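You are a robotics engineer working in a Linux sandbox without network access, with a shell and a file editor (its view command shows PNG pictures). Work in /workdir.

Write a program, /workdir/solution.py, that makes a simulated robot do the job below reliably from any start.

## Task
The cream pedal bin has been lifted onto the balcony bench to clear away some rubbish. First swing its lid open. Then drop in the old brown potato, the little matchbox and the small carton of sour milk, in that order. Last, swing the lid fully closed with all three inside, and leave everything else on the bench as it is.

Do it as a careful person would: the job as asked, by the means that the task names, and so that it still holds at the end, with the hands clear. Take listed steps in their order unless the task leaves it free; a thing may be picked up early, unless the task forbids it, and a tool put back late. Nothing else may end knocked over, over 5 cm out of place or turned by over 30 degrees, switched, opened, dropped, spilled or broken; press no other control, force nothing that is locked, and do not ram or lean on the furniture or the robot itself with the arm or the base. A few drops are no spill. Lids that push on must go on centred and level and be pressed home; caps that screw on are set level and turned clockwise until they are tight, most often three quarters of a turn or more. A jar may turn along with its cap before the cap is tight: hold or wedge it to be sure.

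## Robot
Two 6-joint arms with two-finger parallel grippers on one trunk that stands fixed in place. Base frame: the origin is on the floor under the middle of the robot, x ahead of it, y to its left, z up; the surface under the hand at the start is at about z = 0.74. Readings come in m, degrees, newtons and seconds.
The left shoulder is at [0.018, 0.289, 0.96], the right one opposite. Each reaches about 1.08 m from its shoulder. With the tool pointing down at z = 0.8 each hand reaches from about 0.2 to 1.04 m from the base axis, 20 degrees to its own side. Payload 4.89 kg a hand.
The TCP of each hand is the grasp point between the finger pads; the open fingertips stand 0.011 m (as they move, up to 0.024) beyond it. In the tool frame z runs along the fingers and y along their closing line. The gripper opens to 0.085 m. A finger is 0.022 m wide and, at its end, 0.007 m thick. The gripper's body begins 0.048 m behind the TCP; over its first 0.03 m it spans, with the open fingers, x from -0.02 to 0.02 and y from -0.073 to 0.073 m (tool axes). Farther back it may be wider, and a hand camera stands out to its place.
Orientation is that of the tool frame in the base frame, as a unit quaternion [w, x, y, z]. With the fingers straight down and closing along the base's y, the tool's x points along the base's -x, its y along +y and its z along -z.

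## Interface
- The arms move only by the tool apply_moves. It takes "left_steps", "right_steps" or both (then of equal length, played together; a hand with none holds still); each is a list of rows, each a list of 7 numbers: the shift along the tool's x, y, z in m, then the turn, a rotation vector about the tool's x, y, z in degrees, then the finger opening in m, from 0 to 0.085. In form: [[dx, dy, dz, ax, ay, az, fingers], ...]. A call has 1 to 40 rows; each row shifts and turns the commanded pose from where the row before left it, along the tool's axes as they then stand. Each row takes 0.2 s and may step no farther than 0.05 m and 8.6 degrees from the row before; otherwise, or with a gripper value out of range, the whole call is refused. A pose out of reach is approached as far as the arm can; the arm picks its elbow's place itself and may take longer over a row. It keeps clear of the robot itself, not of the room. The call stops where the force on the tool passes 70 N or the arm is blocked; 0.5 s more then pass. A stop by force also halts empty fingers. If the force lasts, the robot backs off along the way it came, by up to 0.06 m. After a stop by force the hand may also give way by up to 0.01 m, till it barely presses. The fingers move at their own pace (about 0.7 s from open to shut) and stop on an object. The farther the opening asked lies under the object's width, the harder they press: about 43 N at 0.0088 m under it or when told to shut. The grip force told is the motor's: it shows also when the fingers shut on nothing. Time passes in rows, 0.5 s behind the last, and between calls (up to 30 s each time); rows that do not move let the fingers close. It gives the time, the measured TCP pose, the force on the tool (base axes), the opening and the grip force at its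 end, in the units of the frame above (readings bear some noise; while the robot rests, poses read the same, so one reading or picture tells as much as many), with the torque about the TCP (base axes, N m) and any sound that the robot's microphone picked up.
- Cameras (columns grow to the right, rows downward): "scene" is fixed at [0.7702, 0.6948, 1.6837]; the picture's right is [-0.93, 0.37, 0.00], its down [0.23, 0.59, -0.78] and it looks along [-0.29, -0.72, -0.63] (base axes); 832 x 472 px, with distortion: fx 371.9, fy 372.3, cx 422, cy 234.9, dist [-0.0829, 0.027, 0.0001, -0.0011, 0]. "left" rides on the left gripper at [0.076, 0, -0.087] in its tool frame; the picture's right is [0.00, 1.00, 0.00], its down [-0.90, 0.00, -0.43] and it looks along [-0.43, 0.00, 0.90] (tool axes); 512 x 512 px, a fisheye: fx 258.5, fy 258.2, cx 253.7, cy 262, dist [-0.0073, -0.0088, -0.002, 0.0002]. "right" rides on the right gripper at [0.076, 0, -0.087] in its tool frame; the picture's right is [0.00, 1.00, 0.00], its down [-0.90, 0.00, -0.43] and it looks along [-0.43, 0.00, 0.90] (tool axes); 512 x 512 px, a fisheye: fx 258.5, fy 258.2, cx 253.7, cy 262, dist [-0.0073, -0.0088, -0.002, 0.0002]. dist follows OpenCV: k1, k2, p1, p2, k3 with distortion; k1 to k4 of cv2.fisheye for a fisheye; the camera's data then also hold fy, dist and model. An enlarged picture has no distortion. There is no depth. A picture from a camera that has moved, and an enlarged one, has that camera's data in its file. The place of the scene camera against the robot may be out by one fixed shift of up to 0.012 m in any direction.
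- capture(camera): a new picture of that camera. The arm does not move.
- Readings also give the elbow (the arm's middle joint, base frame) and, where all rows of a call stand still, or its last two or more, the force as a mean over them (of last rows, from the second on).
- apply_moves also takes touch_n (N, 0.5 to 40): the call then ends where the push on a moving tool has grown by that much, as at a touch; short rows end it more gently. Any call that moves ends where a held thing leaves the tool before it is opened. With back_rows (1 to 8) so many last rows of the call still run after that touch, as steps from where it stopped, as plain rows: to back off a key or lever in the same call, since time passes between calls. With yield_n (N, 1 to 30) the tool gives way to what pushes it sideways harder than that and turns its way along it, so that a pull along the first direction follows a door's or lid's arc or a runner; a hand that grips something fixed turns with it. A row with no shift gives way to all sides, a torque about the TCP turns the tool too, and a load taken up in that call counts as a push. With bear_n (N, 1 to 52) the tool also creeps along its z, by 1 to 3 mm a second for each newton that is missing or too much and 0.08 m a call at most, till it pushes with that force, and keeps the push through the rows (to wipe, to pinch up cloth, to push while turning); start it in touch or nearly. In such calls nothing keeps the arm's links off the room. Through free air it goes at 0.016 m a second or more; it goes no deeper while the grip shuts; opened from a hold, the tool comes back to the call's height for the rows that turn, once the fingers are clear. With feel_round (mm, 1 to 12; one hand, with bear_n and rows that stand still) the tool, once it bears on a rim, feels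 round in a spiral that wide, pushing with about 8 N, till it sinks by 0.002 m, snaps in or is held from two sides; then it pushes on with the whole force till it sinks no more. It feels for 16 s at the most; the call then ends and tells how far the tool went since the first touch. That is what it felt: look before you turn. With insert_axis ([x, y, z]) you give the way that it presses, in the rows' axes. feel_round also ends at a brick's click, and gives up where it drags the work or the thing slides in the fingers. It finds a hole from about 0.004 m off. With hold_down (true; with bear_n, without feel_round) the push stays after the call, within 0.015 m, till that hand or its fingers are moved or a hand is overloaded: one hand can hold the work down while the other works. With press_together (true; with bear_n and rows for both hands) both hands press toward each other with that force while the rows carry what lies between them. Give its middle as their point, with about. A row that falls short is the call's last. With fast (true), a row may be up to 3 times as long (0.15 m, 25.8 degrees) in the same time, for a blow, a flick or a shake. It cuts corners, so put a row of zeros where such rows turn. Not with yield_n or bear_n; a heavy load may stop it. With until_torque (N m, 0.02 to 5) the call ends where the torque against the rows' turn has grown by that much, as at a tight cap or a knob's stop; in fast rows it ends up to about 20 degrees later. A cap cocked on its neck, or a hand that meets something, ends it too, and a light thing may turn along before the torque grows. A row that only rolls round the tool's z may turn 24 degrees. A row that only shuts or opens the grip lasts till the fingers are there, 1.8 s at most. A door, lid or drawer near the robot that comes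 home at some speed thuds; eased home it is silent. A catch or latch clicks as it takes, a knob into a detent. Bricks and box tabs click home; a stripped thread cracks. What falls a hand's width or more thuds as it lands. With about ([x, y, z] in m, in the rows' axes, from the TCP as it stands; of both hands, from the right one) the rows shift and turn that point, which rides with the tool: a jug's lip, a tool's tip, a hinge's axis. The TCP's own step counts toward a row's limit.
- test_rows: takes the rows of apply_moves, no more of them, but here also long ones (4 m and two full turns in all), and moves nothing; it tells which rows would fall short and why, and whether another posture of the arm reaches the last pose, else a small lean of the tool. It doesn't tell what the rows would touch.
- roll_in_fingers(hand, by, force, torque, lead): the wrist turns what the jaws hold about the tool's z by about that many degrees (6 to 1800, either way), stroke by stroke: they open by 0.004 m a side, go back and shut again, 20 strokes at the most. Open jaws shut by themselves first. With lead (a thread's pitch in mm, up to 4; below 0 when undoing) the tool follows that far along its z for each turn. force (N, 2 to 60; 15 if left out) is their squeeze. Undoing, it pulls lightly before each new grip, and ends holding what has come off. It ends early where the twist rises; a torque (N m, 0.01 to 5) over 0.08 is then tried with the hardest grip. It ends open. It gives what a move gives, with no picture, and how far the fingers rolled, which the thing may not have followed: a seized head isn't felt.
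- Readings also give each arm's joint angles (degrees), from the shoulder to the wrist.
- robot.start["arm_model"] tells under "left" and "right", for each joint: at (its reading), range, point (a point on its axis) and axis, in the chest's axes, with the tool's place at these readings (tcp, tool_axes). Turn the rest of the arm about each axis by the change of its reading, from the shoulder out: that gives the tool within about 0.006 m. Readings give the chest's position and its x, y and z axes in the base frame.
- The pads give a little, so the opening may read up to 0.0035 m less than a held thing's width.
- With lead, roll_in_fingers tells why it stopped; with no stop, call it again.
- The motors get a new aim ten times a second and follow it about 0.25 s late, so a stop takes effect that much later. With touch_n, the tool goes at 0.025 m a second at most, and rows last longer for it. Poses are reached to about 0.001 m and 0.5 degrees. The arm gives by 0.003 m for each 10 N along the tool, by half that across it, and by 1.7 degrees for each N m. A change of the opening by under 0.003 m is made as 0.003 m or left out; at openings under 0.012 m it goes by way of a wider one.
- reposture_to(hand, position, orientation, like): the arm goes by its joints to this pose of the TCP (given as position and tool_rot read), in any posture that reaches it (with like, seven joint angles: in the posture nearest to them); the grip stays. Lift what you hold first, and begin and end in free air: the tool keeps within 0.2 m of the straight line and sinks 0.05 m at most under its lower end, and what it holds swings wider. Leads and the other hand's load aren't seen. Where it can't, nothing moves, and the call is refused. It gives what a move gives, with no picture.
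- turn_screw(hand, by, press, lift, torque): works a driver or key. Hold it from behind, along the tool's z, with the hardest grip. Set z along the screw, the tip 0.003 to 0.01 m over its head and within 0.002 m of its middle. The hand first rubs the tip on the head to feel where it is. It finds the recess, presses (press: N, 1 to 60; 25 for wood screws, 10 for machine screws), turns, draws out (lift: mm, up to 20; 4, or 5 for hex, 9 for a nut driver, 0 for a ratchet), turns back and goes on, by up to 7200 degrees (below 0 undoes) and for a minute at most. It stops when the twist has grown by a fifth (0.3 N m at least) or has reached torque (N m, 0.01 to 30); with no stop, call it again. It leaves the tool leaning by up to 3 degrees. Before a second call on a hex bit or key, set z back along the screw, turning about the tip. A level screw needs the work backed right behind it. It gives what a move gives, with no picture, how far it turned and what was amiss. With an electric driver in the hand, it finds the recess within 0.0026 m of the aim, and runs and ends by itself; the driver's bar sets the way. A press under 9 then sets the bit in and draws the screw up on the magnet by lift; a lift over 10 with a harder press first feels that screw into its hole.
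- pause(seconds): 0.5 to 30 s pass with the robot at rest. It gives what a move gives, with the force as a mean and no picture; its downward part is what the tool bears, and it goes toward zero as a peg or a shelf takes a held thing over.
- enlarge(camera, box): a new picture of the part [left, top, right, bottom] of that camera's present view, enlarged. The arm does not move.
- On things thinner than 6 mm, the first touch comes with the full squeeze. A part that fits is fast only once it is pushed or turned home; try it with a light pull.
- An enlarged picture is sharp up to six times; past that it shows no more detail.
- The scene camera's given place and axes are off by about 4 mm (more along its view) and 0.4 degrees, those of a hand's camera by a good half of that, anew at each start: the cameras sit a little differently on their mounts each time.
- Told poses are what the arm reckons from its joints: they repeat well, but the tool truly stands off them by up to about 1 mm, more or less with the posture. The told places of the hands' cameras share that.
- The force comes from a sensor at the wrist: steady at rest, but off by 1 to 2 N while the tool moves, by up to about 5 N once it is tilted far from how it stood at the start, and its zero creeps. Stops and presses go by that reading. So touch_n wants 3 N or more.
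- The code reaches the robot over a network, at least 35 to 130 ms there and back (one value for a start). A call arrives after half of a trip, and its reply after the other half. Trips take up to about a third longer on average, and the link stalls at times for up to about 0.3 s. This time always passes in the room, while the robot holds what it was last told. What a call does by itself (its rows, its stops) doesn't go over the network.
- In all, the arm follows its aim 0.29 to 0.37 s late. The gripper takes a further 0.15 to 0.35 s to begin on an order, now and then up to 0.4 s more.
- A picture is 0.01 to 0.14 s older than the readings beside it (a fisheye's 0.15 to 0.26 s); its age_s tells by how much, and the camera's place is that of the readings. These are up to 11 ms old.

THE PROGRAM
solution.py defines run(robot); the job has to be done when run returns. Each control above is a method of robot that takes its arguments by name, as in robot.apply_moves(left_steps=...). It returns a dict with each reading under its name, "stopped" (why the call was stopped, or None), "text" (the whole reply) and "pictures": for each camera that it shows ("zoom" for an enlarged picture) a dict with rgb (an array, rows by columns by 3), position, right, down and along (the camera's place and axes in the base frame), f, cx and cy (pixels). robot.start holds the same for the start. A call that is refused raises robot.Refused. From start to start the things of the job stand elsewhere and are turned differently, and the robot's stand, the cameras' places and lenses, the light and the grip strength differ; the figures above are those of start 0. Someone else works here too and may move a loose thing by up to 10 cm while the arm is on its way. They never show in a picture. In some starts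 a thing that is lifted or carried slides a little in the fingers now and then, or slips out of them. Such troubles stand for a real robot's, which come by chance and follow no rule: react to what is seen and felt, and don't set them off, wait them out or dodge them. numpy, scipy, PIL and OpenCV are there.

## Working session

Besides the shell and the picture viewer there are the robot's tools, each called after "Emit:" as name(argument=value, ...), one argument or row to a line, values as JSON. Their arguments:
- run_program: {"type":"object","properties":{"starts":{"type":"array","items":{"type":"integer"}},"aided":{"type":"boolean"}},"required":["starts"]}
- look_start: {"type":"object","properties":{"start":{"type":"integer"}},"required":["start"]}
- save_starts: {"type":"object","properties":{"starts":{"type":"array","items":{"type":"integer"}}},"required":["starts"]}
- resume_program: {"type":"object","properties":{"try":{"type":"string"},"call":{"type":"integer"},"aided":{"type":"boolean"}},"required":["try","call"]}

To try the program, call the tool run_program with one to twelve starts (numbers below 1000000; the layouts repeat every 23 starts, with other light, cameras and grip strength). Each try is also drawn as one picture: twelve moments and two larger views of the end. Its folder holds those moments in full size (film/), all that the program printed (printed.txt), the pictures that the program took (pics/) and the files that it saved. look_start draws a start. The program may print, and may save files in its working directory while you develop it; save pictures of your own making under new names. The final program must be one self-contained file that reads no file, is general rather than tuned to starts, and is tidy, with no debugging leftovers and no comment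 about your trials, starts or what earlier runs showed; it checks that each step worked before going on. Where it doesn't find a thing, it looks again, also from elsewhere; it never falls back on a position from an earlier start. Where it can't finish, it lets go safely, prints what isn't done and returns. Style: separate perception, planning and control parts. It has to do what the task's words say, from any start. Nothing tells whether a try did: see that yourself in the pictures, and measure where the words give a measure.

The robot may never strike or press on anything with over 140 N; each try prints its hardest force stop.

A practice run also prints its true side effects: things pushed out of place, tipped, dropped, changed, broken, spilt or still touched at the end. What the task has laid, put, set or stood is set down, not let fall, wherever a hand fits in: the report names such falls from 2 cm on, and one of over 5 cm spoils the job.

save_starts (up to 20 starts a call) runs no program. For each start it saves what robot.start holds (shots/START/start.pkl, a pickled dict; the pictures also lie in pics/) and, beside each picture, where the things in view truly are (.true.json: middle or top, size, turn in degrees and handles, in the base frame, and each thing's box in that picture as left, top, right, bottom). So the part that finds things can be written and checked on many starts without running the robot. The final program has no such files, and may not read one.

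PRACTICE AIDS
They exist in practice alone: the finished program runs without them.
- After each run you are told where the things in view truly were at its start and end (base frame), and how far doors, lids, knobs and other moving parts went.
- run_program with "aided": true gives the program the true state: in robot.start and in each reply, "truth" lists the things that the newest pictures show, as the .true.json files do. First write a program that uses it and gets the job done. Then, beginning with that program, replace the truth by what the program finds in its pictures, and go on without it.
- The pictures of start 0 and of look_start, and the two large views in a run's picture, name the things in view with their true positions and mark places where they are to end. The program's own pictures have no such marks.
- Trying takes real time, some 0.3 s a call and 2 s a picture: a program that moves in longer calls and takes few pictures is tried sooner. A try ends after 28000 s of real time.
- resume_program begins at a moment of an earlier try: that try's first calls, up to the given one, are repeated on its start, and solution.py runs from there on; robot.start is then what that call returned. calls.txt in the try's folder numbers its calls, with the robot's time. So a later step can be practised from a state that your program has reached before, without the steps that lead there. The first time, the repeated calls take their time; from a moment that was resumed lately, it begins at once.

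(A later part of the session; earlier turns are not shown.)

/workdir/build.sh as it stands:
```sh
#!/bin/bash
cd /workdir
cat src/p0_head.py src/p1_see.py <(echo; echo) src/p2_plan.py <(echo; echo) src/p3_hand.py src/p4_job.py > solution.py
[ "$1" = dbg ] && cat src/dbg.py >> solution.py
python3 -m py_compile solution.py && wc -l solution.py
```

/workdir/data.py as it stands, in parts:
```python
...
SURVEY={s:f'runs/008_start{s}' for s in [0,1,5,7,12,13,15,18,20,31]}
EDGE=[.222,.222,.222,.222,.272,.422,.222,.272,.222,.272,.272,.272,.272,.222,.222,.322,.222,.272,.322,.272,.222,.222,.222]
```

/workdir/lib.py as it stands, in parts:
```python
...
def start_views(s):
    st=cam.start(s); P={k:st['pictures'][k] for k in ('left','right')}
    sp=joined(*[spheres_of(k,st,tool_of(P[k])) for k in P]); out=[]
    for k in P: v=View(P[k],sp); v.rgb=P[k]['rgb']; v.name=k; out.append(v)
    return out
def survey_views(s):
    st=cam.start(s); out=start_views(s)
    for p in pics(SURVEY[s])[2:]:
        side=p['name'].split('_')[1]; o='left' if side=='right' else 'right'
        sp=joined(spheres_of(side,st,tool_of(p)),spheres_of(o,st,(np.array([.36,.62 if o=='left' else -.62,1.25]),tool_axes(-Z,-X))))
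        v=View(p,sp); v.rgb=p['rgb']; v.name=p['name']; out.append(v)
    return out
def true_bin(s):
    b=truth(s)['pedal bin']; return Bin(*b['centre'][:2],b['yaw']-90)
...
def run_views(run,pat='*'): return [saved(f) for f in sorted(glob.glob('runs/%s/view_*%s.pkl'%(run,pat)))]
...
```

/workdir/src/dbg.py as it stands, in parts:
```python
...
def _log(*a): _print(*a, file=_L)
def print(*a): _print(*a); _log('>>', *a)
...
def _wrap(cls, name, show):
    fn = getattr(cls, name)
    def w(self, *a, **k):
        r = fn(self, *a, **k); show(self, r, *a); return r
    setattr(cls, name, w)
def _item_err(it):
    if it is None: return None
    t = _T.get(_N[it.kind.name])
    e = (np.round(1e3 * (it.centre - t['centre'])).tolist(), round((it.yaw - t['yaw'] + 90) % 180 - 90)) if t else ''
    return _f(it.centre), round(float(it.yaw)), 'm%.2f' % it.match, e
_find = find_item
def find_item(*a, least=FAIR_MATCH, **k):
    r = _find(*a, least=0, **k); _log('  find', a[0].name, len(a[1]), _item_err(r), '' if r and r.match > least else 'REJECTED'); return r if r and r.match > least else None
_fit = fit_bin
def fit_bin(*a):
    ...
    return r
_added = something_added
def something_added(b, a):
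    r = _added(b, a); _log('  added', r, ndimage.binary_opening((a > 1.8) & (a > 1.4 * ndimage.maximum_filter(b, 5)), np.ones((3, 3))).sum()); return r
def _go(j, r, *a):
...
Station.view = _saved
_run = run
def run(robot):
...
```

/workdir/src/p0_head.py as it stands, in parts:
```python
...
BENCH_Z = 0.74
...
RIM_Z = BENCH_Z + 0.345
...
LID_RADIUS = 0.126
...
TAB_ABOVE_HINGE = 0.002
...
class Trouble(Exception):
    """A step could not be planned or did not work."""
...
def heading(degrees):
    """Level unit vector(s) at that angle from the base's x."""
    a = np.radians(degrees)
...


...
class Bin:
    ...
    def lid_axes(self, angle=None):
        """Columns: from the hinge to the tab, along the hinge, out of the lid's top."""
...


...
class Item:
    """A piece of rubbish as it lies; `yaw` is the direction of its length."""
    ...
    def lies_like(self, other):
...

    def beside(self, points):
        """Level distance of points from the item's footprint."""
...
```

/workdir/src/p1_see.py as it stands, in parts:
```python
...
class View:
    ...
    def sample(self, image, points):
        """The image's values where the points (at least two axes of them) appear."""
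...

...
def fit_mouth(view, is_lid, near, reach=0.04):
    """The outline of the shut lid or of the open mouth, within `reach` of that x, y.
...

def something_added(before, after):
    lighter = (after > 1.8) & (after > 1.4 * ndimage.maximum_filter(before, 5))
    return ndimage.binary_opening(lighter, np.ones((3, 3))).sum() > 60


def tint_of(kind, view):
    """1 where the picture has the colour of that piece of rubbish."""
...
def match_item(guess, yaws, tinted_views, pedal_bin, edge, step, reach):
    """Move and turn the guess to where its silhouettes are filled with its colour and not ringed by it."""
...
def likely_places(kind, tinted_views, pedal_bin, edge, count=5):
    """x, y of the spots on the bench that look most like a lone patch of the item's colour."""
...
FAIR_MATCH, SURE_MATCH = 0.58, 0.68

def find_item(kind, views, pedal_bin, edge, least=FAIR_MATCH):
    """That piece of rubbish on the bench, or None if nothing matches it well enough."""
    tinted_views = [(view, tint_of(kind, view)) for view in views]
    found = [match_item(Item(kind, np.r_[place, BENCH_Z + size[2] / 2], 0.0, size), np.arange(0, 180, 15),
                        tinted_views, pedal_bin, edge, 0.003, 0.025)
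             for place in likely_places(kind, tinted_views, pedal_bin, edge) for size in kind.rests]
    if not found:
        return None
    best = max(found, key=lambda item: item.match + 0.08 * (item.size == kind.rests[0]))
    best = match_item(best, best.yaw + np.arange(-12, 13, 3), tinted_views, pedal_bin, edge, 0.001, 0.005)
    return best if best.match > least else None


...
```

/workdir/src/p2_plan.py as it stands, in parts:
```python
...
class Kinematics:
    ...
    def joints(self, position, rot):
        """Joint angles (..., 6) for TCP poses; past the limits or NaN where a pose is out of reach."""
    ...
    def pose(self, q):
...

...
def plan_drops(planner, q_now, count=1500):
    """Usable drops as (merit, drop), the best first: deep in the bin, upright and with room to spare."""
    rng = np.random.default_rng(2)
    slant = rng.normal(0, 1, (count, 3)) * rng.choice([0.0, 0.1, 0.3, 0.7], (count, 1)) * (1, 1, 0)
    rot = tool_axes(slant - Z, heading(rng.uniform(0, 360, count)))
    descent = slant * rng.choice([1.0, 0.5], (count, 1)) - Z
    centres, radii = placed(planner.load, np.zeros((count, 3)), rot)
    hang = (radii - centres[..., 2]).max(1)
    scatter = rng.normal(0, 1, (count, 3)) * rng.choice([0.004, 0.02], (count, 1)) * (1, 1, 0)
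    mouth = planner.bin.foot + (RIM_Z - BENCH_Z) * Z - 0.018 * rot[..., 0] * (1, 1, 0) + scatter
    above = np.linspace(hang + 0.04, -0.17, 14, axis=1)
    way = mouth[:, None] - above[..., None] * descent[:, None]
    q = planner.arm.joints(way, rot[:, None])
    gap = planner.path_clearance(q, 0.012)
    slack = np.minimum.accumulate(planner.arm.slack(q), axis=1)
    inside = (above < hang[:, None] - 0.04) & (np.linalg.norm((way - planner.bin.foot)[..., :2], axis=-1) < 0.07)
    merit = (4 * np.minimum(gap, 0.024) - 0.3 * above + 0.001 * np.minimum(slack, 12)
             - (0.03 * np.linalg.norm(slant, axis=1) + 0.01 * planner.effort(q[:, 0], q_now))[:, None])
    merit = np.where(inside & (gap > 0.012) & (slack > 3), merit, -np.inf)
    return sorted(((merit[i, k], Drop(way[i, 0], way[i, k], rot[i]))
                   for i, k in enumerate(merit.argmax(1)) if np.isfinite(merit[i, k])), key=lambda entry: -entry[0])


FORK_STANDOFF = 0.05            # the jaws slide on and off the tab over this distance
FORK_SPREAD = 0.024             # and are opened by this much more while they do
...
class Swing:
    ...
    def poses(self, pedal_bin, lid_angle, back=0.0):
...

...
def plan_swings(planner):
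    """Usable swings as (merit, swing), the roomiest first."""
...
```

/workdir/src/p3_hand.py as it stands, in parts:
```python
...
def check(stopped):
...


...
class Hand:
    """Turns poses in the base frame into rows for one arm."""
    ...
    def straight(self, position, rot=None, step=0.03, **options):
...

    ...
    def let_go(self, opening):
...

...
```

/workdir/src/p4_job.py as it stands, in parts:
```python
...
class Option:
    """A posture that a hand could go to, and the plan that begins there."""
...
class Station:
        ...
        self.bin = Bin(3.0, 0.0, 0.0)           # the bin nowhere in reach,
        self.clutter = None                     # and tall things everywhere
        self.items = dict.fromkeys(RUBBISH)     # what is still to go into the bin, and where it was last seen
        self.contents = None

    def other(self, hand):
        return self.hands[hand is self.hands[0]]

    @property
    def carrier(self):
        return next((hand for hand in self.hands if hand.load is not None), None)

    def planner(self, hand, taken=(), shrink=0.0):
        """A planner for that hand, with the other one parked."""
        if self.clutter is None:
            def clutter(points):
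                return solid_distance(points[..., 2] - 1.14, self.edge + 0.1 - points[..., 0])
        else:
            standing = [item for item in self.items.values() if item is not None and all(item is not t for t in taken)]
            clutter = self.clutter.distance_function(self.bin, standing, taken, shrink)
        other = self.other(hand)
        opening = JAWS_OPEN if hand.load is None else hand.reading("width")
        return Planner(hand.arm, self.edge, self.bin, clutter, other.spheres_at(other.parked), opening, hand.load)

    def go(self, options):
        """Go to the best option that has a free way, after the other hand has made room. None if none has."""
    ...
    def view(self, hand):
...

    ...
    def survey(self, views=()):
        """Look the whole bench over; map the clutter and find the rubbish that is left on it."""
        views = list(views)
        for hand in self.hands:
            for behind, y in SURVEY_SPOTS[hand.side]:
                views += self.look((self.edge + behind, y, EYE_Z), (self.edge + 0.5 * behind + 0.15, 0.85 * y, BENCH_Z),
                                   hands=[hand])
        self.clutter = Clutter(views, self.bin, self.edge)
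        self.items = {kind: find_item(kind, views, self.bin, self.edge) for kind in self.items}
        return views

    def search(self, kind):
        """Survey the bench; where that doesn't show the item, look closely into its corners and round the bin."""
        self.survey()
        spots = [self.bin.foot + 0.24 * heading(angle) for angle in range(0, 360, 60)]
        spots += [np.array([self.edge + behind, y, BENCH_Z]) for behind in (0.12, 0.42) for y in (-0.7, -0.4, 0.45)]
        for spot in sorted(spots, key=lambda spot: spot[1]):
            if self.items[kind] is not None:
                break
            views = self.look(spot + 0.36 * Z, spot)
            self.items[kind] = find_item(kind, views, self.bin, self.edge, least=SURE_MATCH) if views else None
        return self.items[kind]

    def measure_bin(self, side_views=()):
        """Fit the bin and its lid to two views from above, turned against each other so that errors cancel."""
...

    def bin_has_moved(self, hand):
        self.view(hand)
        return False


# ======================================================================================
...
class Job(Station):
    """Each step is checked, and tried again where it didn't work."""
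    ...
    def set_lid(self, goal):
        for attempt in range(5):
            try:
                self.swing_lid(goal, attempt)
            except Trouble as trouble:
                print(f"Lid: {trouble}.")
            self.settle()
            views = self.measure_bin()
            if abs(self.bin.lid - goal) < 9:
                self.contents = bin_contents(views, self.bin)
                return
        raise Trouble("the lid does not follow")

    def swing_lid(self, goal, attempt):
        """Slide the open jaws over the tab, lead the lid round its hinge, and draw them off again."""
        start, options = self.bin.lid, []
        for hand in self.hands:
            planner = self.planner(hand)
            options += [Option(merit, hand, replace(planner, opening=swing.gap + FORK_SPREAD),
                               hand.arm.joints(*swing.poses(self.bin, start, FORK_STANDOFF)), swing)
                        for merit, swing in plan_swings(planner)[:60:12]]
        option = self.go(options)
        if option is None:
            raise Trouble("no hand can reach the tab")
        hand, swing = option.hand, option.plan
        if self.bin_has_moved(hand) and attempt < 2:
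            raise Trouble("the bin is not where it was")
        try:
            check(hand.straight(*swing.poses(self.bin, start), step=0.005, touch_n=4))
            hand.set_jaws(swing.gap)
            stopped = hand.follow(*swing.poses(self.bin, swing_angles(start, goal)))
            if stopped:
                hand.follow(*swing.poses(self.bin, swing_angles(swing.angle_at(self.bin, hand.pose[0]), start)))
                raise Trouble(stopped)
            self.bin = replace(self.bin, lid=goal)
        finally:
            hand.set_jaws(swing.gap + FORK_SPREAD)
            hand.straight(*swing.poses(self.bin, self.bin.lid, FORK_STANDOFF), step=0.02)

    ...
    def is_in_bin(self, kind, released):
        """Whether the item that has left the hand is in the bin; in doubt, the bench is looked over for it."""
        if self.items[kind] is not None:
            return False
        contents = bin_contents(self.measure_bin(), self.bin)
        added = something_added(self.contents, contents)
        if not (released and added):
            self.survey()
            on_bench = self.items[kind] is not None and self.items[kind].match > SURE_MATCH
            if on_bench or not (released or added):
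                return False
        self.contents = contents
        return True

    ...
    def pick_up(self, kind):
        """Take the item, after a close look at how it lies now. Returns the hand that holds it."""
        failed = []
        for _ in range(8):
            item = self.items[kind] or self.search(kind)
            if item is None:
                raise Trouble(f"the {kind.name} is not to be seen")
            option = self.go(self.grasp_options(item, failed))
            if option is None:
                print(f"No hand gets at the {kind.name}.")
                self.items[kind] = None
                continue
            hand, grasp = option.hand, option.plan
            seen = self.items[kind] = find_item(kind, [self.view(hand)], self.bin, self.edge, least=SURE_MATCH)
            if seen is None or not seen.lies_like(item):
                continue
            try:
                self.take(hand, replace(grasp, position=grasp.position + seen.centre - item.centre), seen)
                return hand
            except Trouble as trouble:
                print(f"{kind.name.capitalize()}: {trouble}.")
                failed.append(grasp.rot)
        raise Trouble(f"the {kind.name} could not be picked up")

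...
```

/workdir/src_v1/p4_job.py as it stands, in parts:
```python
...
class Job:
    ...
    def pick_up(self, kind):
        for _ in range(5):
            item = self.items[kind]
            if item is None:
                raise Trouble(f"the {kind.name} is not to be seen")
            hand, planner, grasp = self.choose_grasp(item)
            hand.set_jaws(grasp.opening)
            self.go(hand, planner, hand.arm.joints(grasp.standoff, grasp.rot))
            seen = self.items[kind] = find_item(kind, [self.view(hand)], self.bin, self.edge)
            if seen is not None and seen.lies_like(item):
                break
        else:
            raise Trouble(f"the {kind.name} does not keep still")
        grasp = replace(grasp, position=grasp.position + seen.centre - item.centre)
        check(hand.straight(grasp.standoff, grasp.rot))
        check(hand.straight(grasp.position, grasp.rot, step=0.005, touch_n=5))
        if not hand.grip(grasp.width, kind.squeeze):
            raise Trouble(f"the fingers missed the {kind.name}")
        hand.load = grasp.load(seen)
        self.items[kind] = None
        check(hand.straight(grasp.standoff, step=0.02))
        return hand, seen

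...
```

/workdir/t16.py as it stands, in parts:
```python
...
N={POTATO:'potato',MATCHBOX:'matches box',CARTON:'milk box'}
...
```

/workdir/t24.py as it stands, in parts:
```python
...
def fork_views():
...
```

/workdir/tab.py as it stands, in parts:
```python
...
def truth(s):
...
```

View /workdir/view/a.png

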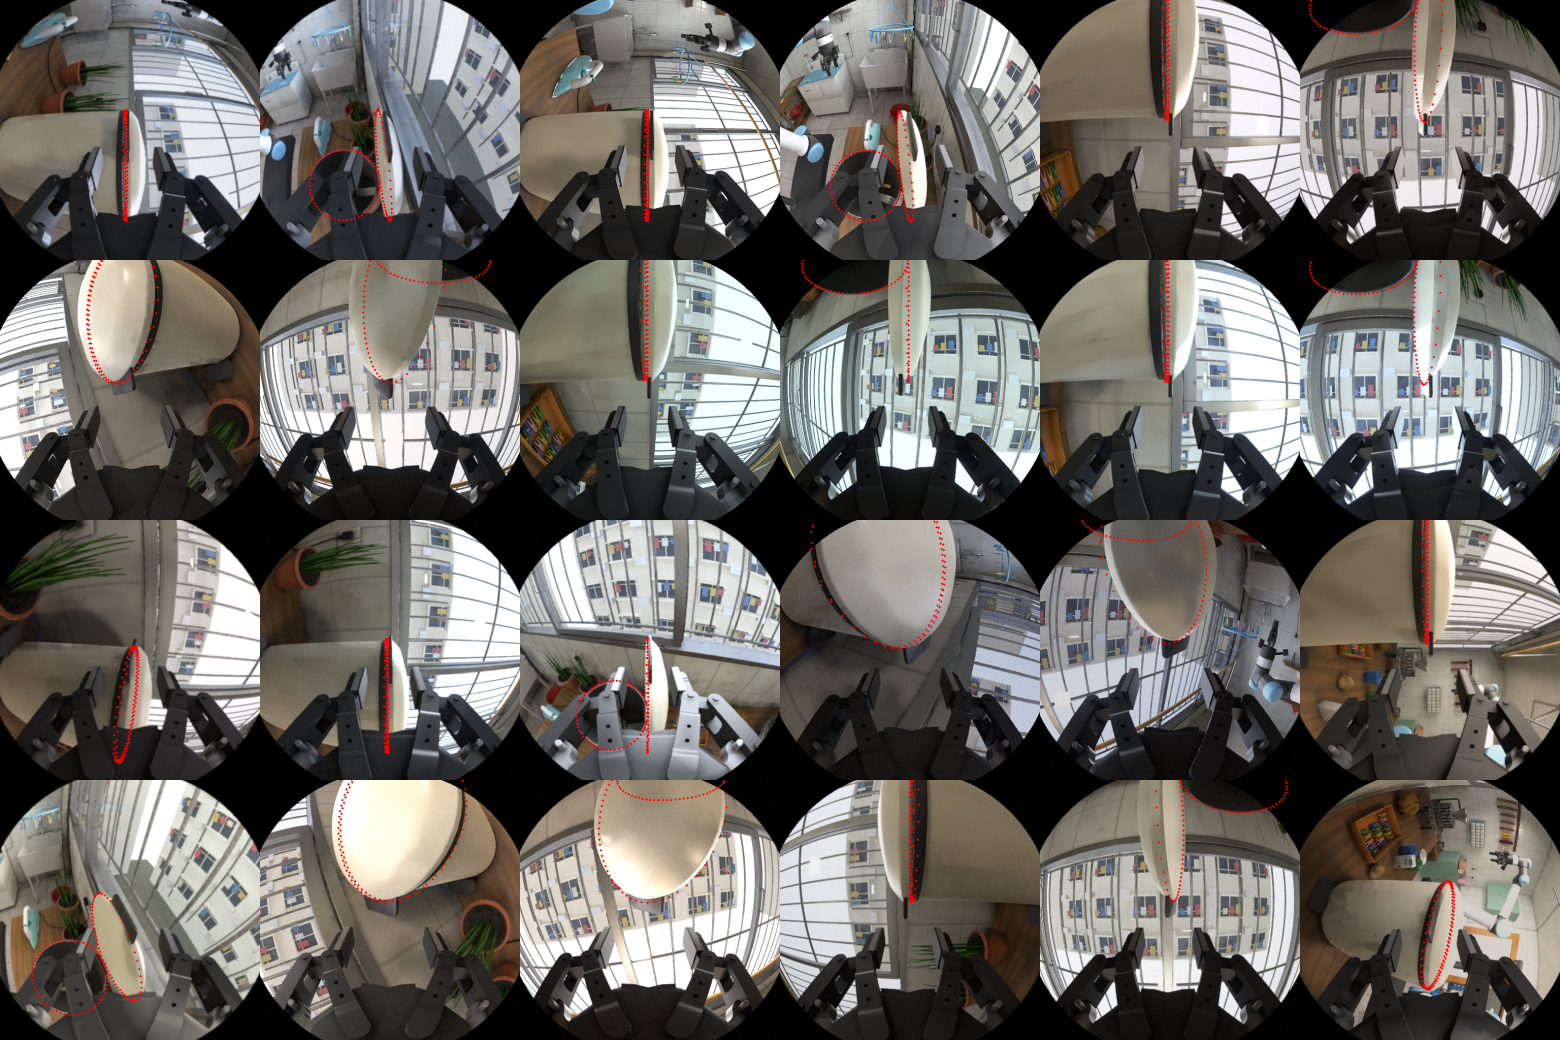

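```bash
cd /workdir && cat > t25.py <<'EOF'
from t24 import *
def measures(view,B):
    axes=B.lid_axes()
    across=np.linspace(-1,1,9)[:,None]
    tab=B.hinge+((2*LID_RADIUS+0.009)*X+0.026*across*Y+TAB_ABOVE_HINGE*Z)@axes.T
    lid=B.hinge+(LID_RADIUS*X+np.linspace(0.0,0.1,6)[:,None,None]*heading(np.arange(0,360,30.))+0.018*Z)@axes.T
    light=np.log(view.grey+3)
    dark=cv2.erode(light,np.ones((11,11)))
    rough=cv2.dilate(light,np.ones((5,5)))-cv2.erode(light,np.ones((5,5)))
    s=view.sample(view.usable,lid)>.5
    if s.sum()<3: return 0,0
    L=view.sample(light,lid)[s]
    return np.median(L)-np.median(view.sample(dark,tab[None])), np.mean((view.sample(rough,lid)[s]<.2)&(np.abs(L-np.median(L))<.6))
V=fork_views(); T=np.array([measures(v,v.bin) for v in V]); print(T.round(2).T)
for d in (.02,.04,.07,.1):
    F=np.array([measures(v,replace(v.bin,x=v.bin.x+d*np.cos(a),y=v.bin.y+d*np.sin(a))) for v in V for a in np.arange(0,6.28,.52)])
    print(d,[(a,b,round(np.mean((F[:,0]>a)&(F[:,1]>b)),2)) for a,b in ((.3,0),(.4,.5),(.5,.6))])
EOF
python3 t25.py
```

```text
[[1.51 1.07 1.73 0.89 1.53 1.14 1.01 0.61 1.51 0.67 1.54 0.03 1.76 1.33
  0.75 1.23 0.93 1.71 1.2  1.3  0.19 1.72 1.18 2.19 1.24 1.9  1.54]
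 [1.   0.58 0.73 0.53 0.96 0.84 1.   1.   1.   0.96 1.   0.93 1.   1.
  1.   0.98 1.   0.92 0.94 1.   0.95 0.91 0.87 1.   0.95 1.   1.  ]]
0.02 [(0.3, 0, np.float64(0.87)), (0.4, 0.5, np.float64(0.83)), (0.5, 0.6, np.float64(0.78))]
0.04 [(0.3, 0, np.float64(0.75)), (0.4, 0.5, np.float64(0.64)), (0.5, 0.6, np.float64(0.56))]
0.07 [(0.3, 0, np.float64(0.66)), (0.4, 0.5, np.float64(0.55)), (0.5, 0.6, np.float64(0.46))]
0.1 [(0.3, 0, np.float64(0.64)), (0.4, 0.5, np.float64(0.49)), (0.5, 0.6, np.float64(0.42))]
```

```bash
cd /workdir && cat data.py | head -30; cat > t26.py <<'EOF'
# multi-view survey: true and best false scores
from t16 import *
from multiprocessing import Pool
def one(job):
    kind,s=job
    if kind=='old':
        V=survey_views(s); B=true_bin(s); e=EDGE[s] if not callable(EDGE) else EDGE(s); T=truth(s); name='old%d'%s
    else:
        W=run_views(s,'survey')[:7]
        if len(W)<6: return []
        V=start_views(int(s.split('start')[1]))+W; B=W[0].bin; e=W[0].edge; T=W[-1].T; name=s
    out=[]
    for k,n in N.items():
        tv=[(v,tint_of(k,v)) for v in V]; tr=[];fa=[]
        for place in likely_places(k,tv,B,e):
            c=[match_item(Item(k,np.r_[place,BENCH_Z+size[2]/2],0.,size),np.arange(0,180,15),tv,B,e,.003,.025) for size in k.rests]
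            b=max(c,key=lambda it:it.match+.08*(it.size==k.rests[0]))
            b=match_item(b,b.yaw+np.arange(-12,13,3),tv,B,e,.001,.005)
            d=np.linalg.norm(b.centre-T[n]['centre'])
            near=[m for m in N.values() if np.linalg.norm((b.centre-T[m]['centre'])[:2])<.06]
            (tr if d<.03 else fa).append((round(float(b.match),2),round(1e3*d),abs(round((b.yaw-T[n]['yaw']+90)%180-90)),b.size==k.rests[0],near[0][:4] if near else b.centre[:2].round(2).tolist()))
        out.append((k.name,name,max(tr) if tr else (0,),max(fa,key=lambda r:r[0]) if fa else (0,)))
    return out
if __name__=='__main__':
    jobs=[('old',s) for s in SURVEY]+[('new',r[5:]) for r in sorted(glob.glob('runs/'+sys.argv[1]))]
    R=sum(Pool(6).map(one,jobs),[])
    for k in N:
        r=[x for x in R if x[0]==k.name]
        print(k.name,len(r),'\n true',[(x[1],x[2][:4]) for x in sorted(r,key=lambda x:x[2][0])[:5]],'\n maxerr',max(x[2][1] for x in r if len(x[2])>1),max(x[2][2] for x in r if len(x[2])>1),'\n false',[(x[1],x[3][0],x[3][3:],x[2][0]) for x in sorted(r,key=lambda x:-x[3][0])[:5]])
EOF
nproc; time python3 t26.py '01[12]*'
```

```text
import glob,os,numpy as np,cv2
from cam import load
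def pics(run): 
    out=[]
    for f in sorted(glob.glob(run+'/pics/*.png')):
        if 'scene' in f or not os.path.exists(f[:-4]+'.json'): continue
        p=load(f); p['name']=os.path.basename(f)[:-4]; out.append(p)
    return out
SURVEY={s:f'runs/008_start{s}' for s in [0,1,5,7,12,13,15,18,20,31]}
EDGE=[.222,.222,.222,.222,.272,.422,.222,.272,.222,.272,.272,.272,.272,.222,.222,.322,.222,.272,.322,.272,.222,.222,.222]
2multiprocessing.pool.RemoteTraceback: 
"""
Traceback (most recent call last):
  File "/workdir/t26.py", line 7, in one
    V=survey_views(s); B=true_bin(s); e=EDGE[s] if not callable(EDGE) else EDGE(s); T=truth(s); name='old%d'%s
                                        ~~~~^^^
IndexError: list index out of range
"""

The above exception was the direct cause of the following exception:

Traceback (most recent call last):
  File "/workdir/t26.py", line 26, in <module>
    R=sum(Pool(6).map(one,jobs),[])
          ~~~~~~~~~~~^^^^^^^^^^
IndexError: list index out of range

real	3m59.260s
user	7m35.310s
sys	0m3.482s
```

```bash
cd /workdir && sed -i 's/e=EDGE\[s\] if not callable(EDGE) else EDGE(s)/e=EDGE[s%23]/; s/Pool(6)/Pool(2)/' t26.py && time OMP_NUM_THREADS=1 OPENBLAS_NUM_THREADS=1 python3 t26.py '01[12]*'
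```

```text
potato 25 
 true [('old15', (0.7, 6, 14, True)), ('old0', (0.72, 2, 20, True)), ('012_start0', (0.73, 2, 14, True)), ('011_start6', (0.77, 7, 12, True)), ('old1', (0.78, 8, 10, True))] 
 maxerr 10 20 
 false [('old20', 0.53, (True, 'matc'), 0.85), ('012_start11', 0.53, (True, 'matc'), 0.82), ('011_start2', 0.52, (True, 'matc'), 0.8), ('012_start1', 0.52, (True, 'matc'), 0.81), ('old1', 0.51, (True, 'matc'), 0.78)]
matchbox 25 
 true [('old15', (0.71, 5, 1, True)), ('012_start11', (0.74, 4, 2, True)), ('012_start3', (0.75, 4, 1, True)), ('old0', (0.78, 4, 2, True)), ('old1', (0.78, 4, 1, True))] 
 maxerr 7 3 
 false [('old20', 0.71, (True, 'pota'), 0.82), ('old12', 0.59, (True, [0.66, -0.26]), 0.81), ('012_start12', 0.59, (True, [0.66, -0.26]), 0.85), ('old31', 0.57, (True, [0.64, -0.29]), 0.83), ('old7', 0.55, (True, 'pota'), 0.81)]
milk carton 25 
 true [('012_start9', (0.82, 2, 3, True)), ('012_start10', (0.84, 2, 1, True)), ('old7', (0.86, 5, 2, True)), ('old0', (0.87, 3, 2, True)), ('old13', (0.88, 4, 3, True))] 
 maxerr 7 4 
 false [('011_start4', 0.58, (False, [0.39, -0.6]), 0.95), ('old5', 0.57, (False, [0.54, -0.55]), 0.94), ('012_start8', 0.57, (False, [0.34, -0.6]), 0.92), ('old31', 0.56, (False, [0.34, -0.6]), 0.89), ('012_start1', 0.56, (False, [0.33, -0.6]), 0.93)]
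real	4m18.623s
user	7m57.673s
sys	0m2.419s
```

```bash
cd /workdir && python3 - <<'EOF'
def sub(path, old, new):
    s=open(path).read(); assert s.count(old)==1, (path, old[:60], s.count(old)); open(path,'w').write(s.replace(old,new))
P1,P2,P3,P4=('src/%s.py'%n for n in ('p1_see','p2_plan','p3_hand','p4_job'))
sub(P1,'''def something_added(before, after):
    lighter = (after > 1.8) & (after > 1.4 * ndimage.maximum_filter(before, 5))
    return ndimage.binary_opening(lighter, np.ones((3, 3))).sum() > 60
''','''def was_added(kind, before, after):
    """Whether the later plan of the bin's floor has a new patch, large enough for that piece of rubbish."""
    lighter = (after > 1.8) & (after > 1.4 * ndimage.maximum_filter(before, 5))
    length, width, _ = kind.rests[0]
    return ndimage.binary_opening(lighter, np.ones((3, 3))).sum() * 0.002 ** 2 > 0.25 * length * width
''')
sub(P1,'''def find_item(kind, views, pedal_bin, edge, least=FAIR_MATCH):
    """That piece of rubbish on the bench, or None if nothing matches it well enough."""
''','''def find_item(kind, views, pedal_bin, edge, others=(), least=FAIR_MATCH):
    """That piece of rubbish on the bench, apart from the `others`; None if nothing matches it well enough."""
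''')
sub(P1,'''    if not found:
        return None
    best = max(found''','''    found = [item for item in found if all(other.beside(item.centre) > 0.003 for other in others)]
    if not found:
        return None
    best = max(found''')
sub(P2,"above = np.linspace(hang + 0.04, -0.17, 14, axis=1)","above = np.linspace(hang + 0.04, hang - 0.20, 14, axis=1)      # ends over whatever lies in the bin")
sub(P4,'''        self.items = {kind: find_item(kind, views, self.bin, self.edge) for kind in self.items}
        return views
''','''        self.items = dict.fromkeys(self.items)
        for kind in self.items:
            self.items[kind] = find_item(kind, views, self.bin, self.edge, self.standing)
        return views
''')
sub(P4,'''            self.items[kind] = find_item(kind, views, self.bin, self.edge, least=SURE_MATCH) if views else None
''','''            if views:
                self.items[kind] = find_item(kind, views, self.bin, self.edge, self.standing, SURE_MATCH)
''')
sub(P4,'''    def planner(self, hand, taken=(), shrink=0.0):''','''    @property
    def standing(self):
        return [item for item in self.items.values() if item is not None]

    def planner(self, hand, taken=(), shrink=0.0):''')
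sub(P4,'''            standing = [item for item in self.items.values() if item is not None and all(item is not t for t in taken)]
''','''            standing = [item for item in self.standing if all(item is not each for each in taken)]
''')
sub(P4,'''
    def bin_has_moved(self, hand):
        self.view(hand)
        return False
''','''
    def mouth_is_in_place(self, hand):
        """Whether the hand, held over the open bin, sees its mouth where it was measured."""
        fit = fit_mouth(self.view(hand), False, self.bin.foot)
        return fit is not None and np.linalg.norm((fit[0] - self.bin.foot)[:2]) < 0.012
''')
sub(P4,'''        for attempt in range(5):
            try:
                self.swing_lid(goal, attempt)''','''        for _ in range(5):
            try:
                self.swing_lid(goal)''')
sub(P4,'''    def swing_lid(self, goal, attempt):
        """Slide the open jaws over the tab, lead the lid round its hinge, and draw them off again."""
        start, options = self.bin.lid, []
        for hand in self.hands:
            planner = self.planner(hand)
            options += [Option(merit, hand, replace(planner, opening=swing.gap + FORK_SPREAD),
                               hand.arm.joints(*swing.poses(self.bin, start, FORK_STANDOFF)), swing)
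                        for merit, swing in plan_swings(planner)[:60:12]]
        option = self.go(options)
        if option is None:
            raise Trouble("no hand can reach the tab")
        hand, swing = option.hand, option.plan
        if self.bin_has_moved(hand) and attempt < 2:
            raise Trouble("the bin is not where it was")
        try:''','''    def swing_options(self, shrink):
        for hand in self.hands:
            planner = self.planner(hand, shrink=shrink)
            for merit, swing in plan_swings(planner)[:60:12]:
                yield Option(merit, hand, replace(planner, opening=swing.gap + FORK_SPREAD),
                             hand.arm.joints(*swing.poses(self.bin, self.bin.lid, FORK_STANDOFF)), swing)

    def swing_lid(self, goal):
        """Slide the open jaws over the tab, lead the lid round its hinge, and draw them off again."""
        option = self.go(self.swing_options(0.0)) or self.go(self.swing_options(0.015))
        if option is None:
            self.survey()
            raise Trouble("no hand can reach the tab")
        hand, swing, start = option.hand, option.plan, self.bin.lid
        try:''')
sub(P4,"added = something_added(self.contents, contents)","added = was_added(kind, self.contents, contents)")
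sub(P4,'''        failed = []
        for _ in range(8):
            item''','''        failed, unconfirmed = [], None
        for _ in range(10):
            item''')
sub(P4,'''            seen = self.items[kind] = find_item(kind, [self.view(hand)], self.bin, self.edge, least=SURE_MATCH)
            if seen is None or not seen.lies_like(item):
                continue
''','''            seen = follow_item(item, self.view(hand), self.bin, self.edge)
            if seen is None and unconfirmed is not None and item.match > SURE_MATCH and item.lies_like(unconfirmed):
                seen = item                     # two surveys agree on it
            self.items[kind], unconfirmed = seen, item
            if seen is None or not seen.lies_like(item):
                continue
''')
sub(P4,'''        if self.bin_has_moved(hand) and attempt < 2:
            self.measure_bin()
            raise Trouble("the bin is not where it was")
        try:
            check(hand.straight(drop.release, drop.rot, step=0.02))
            hand.let_go(opening)
''','''        if attempt < 2 and not self.mouth_is_in_place(hand):
            self.measure_bin()
            raise Trouble("the bin's mouth was not where expected")
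        try:
            stopped = hand.straight(drop.release, drop.rot, step=0.005, touch_n=6)
            if hand.load is not None and hand.pose[0][2] > max(RIM_Z, drop.release[2] + 0.01):
                raise Trouble(stopped)
            hand.let_go(opening)
''')
D='src/dbg.py'
sub(D,'''def find_item(*a, least=FAIR_MATCH, **k):
    r = _find(*a, least=0, **k); _log('  find', a[0].name, len(a[1]), _item_err(r), '' if r and r.match > least else 'REJECTED'); return r if r and r.match > least else None
''','''def find_item(kind, views, b, e, others=(), least=FAIR_MATCH):
    r = _find(kind, views, b, e, others, 0); _log('  find', kind.name, len(views), _item_err(r), '' if r and r.match > least else 'REJECTED'); return r if r and r.match > least else None
_follow = follow_item
def follow_item(it, *a):
    r = _follow(it, *a); _log('  close', it.kind.name, _item_err(r), '' if r else 'REJECTED'); return r
''')
sub(D,'''_added = something_added
def something_added(b, a):
    r = _added(b, a);''','''_added = was_added
def was_added(k, b, a):
    r = _added(k, b, a);''')
sub(D,'''_run = run''','''_wrap(Station, 'mouth_is_in_place', lambda j, r, *a: r or _log('  mouth False'))
_take, _grip = Job.take, Hand.grip
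def _tk(j, hand, grasp, item): Hand.job = j; Hand.item = item; return _take(j, hand, grasp, item)
def last_look(h, *a):
    v = Hand.job.view(h); it = Hand.item
    r = match_item(it, it.yaw + np.arange(-12, 13, 3), [(v, tint_of(it.kind, v))], Hand.job.bin, Hand.job.edge, 0.001, 0.012)
    _log('  last', _item_err(r)); return _grip(h, *a)
Job.take, Hand.grip = _tk, last_look
_run = run''')
EOF
./build.sh dbg
```

```text
1668 solution.py
```

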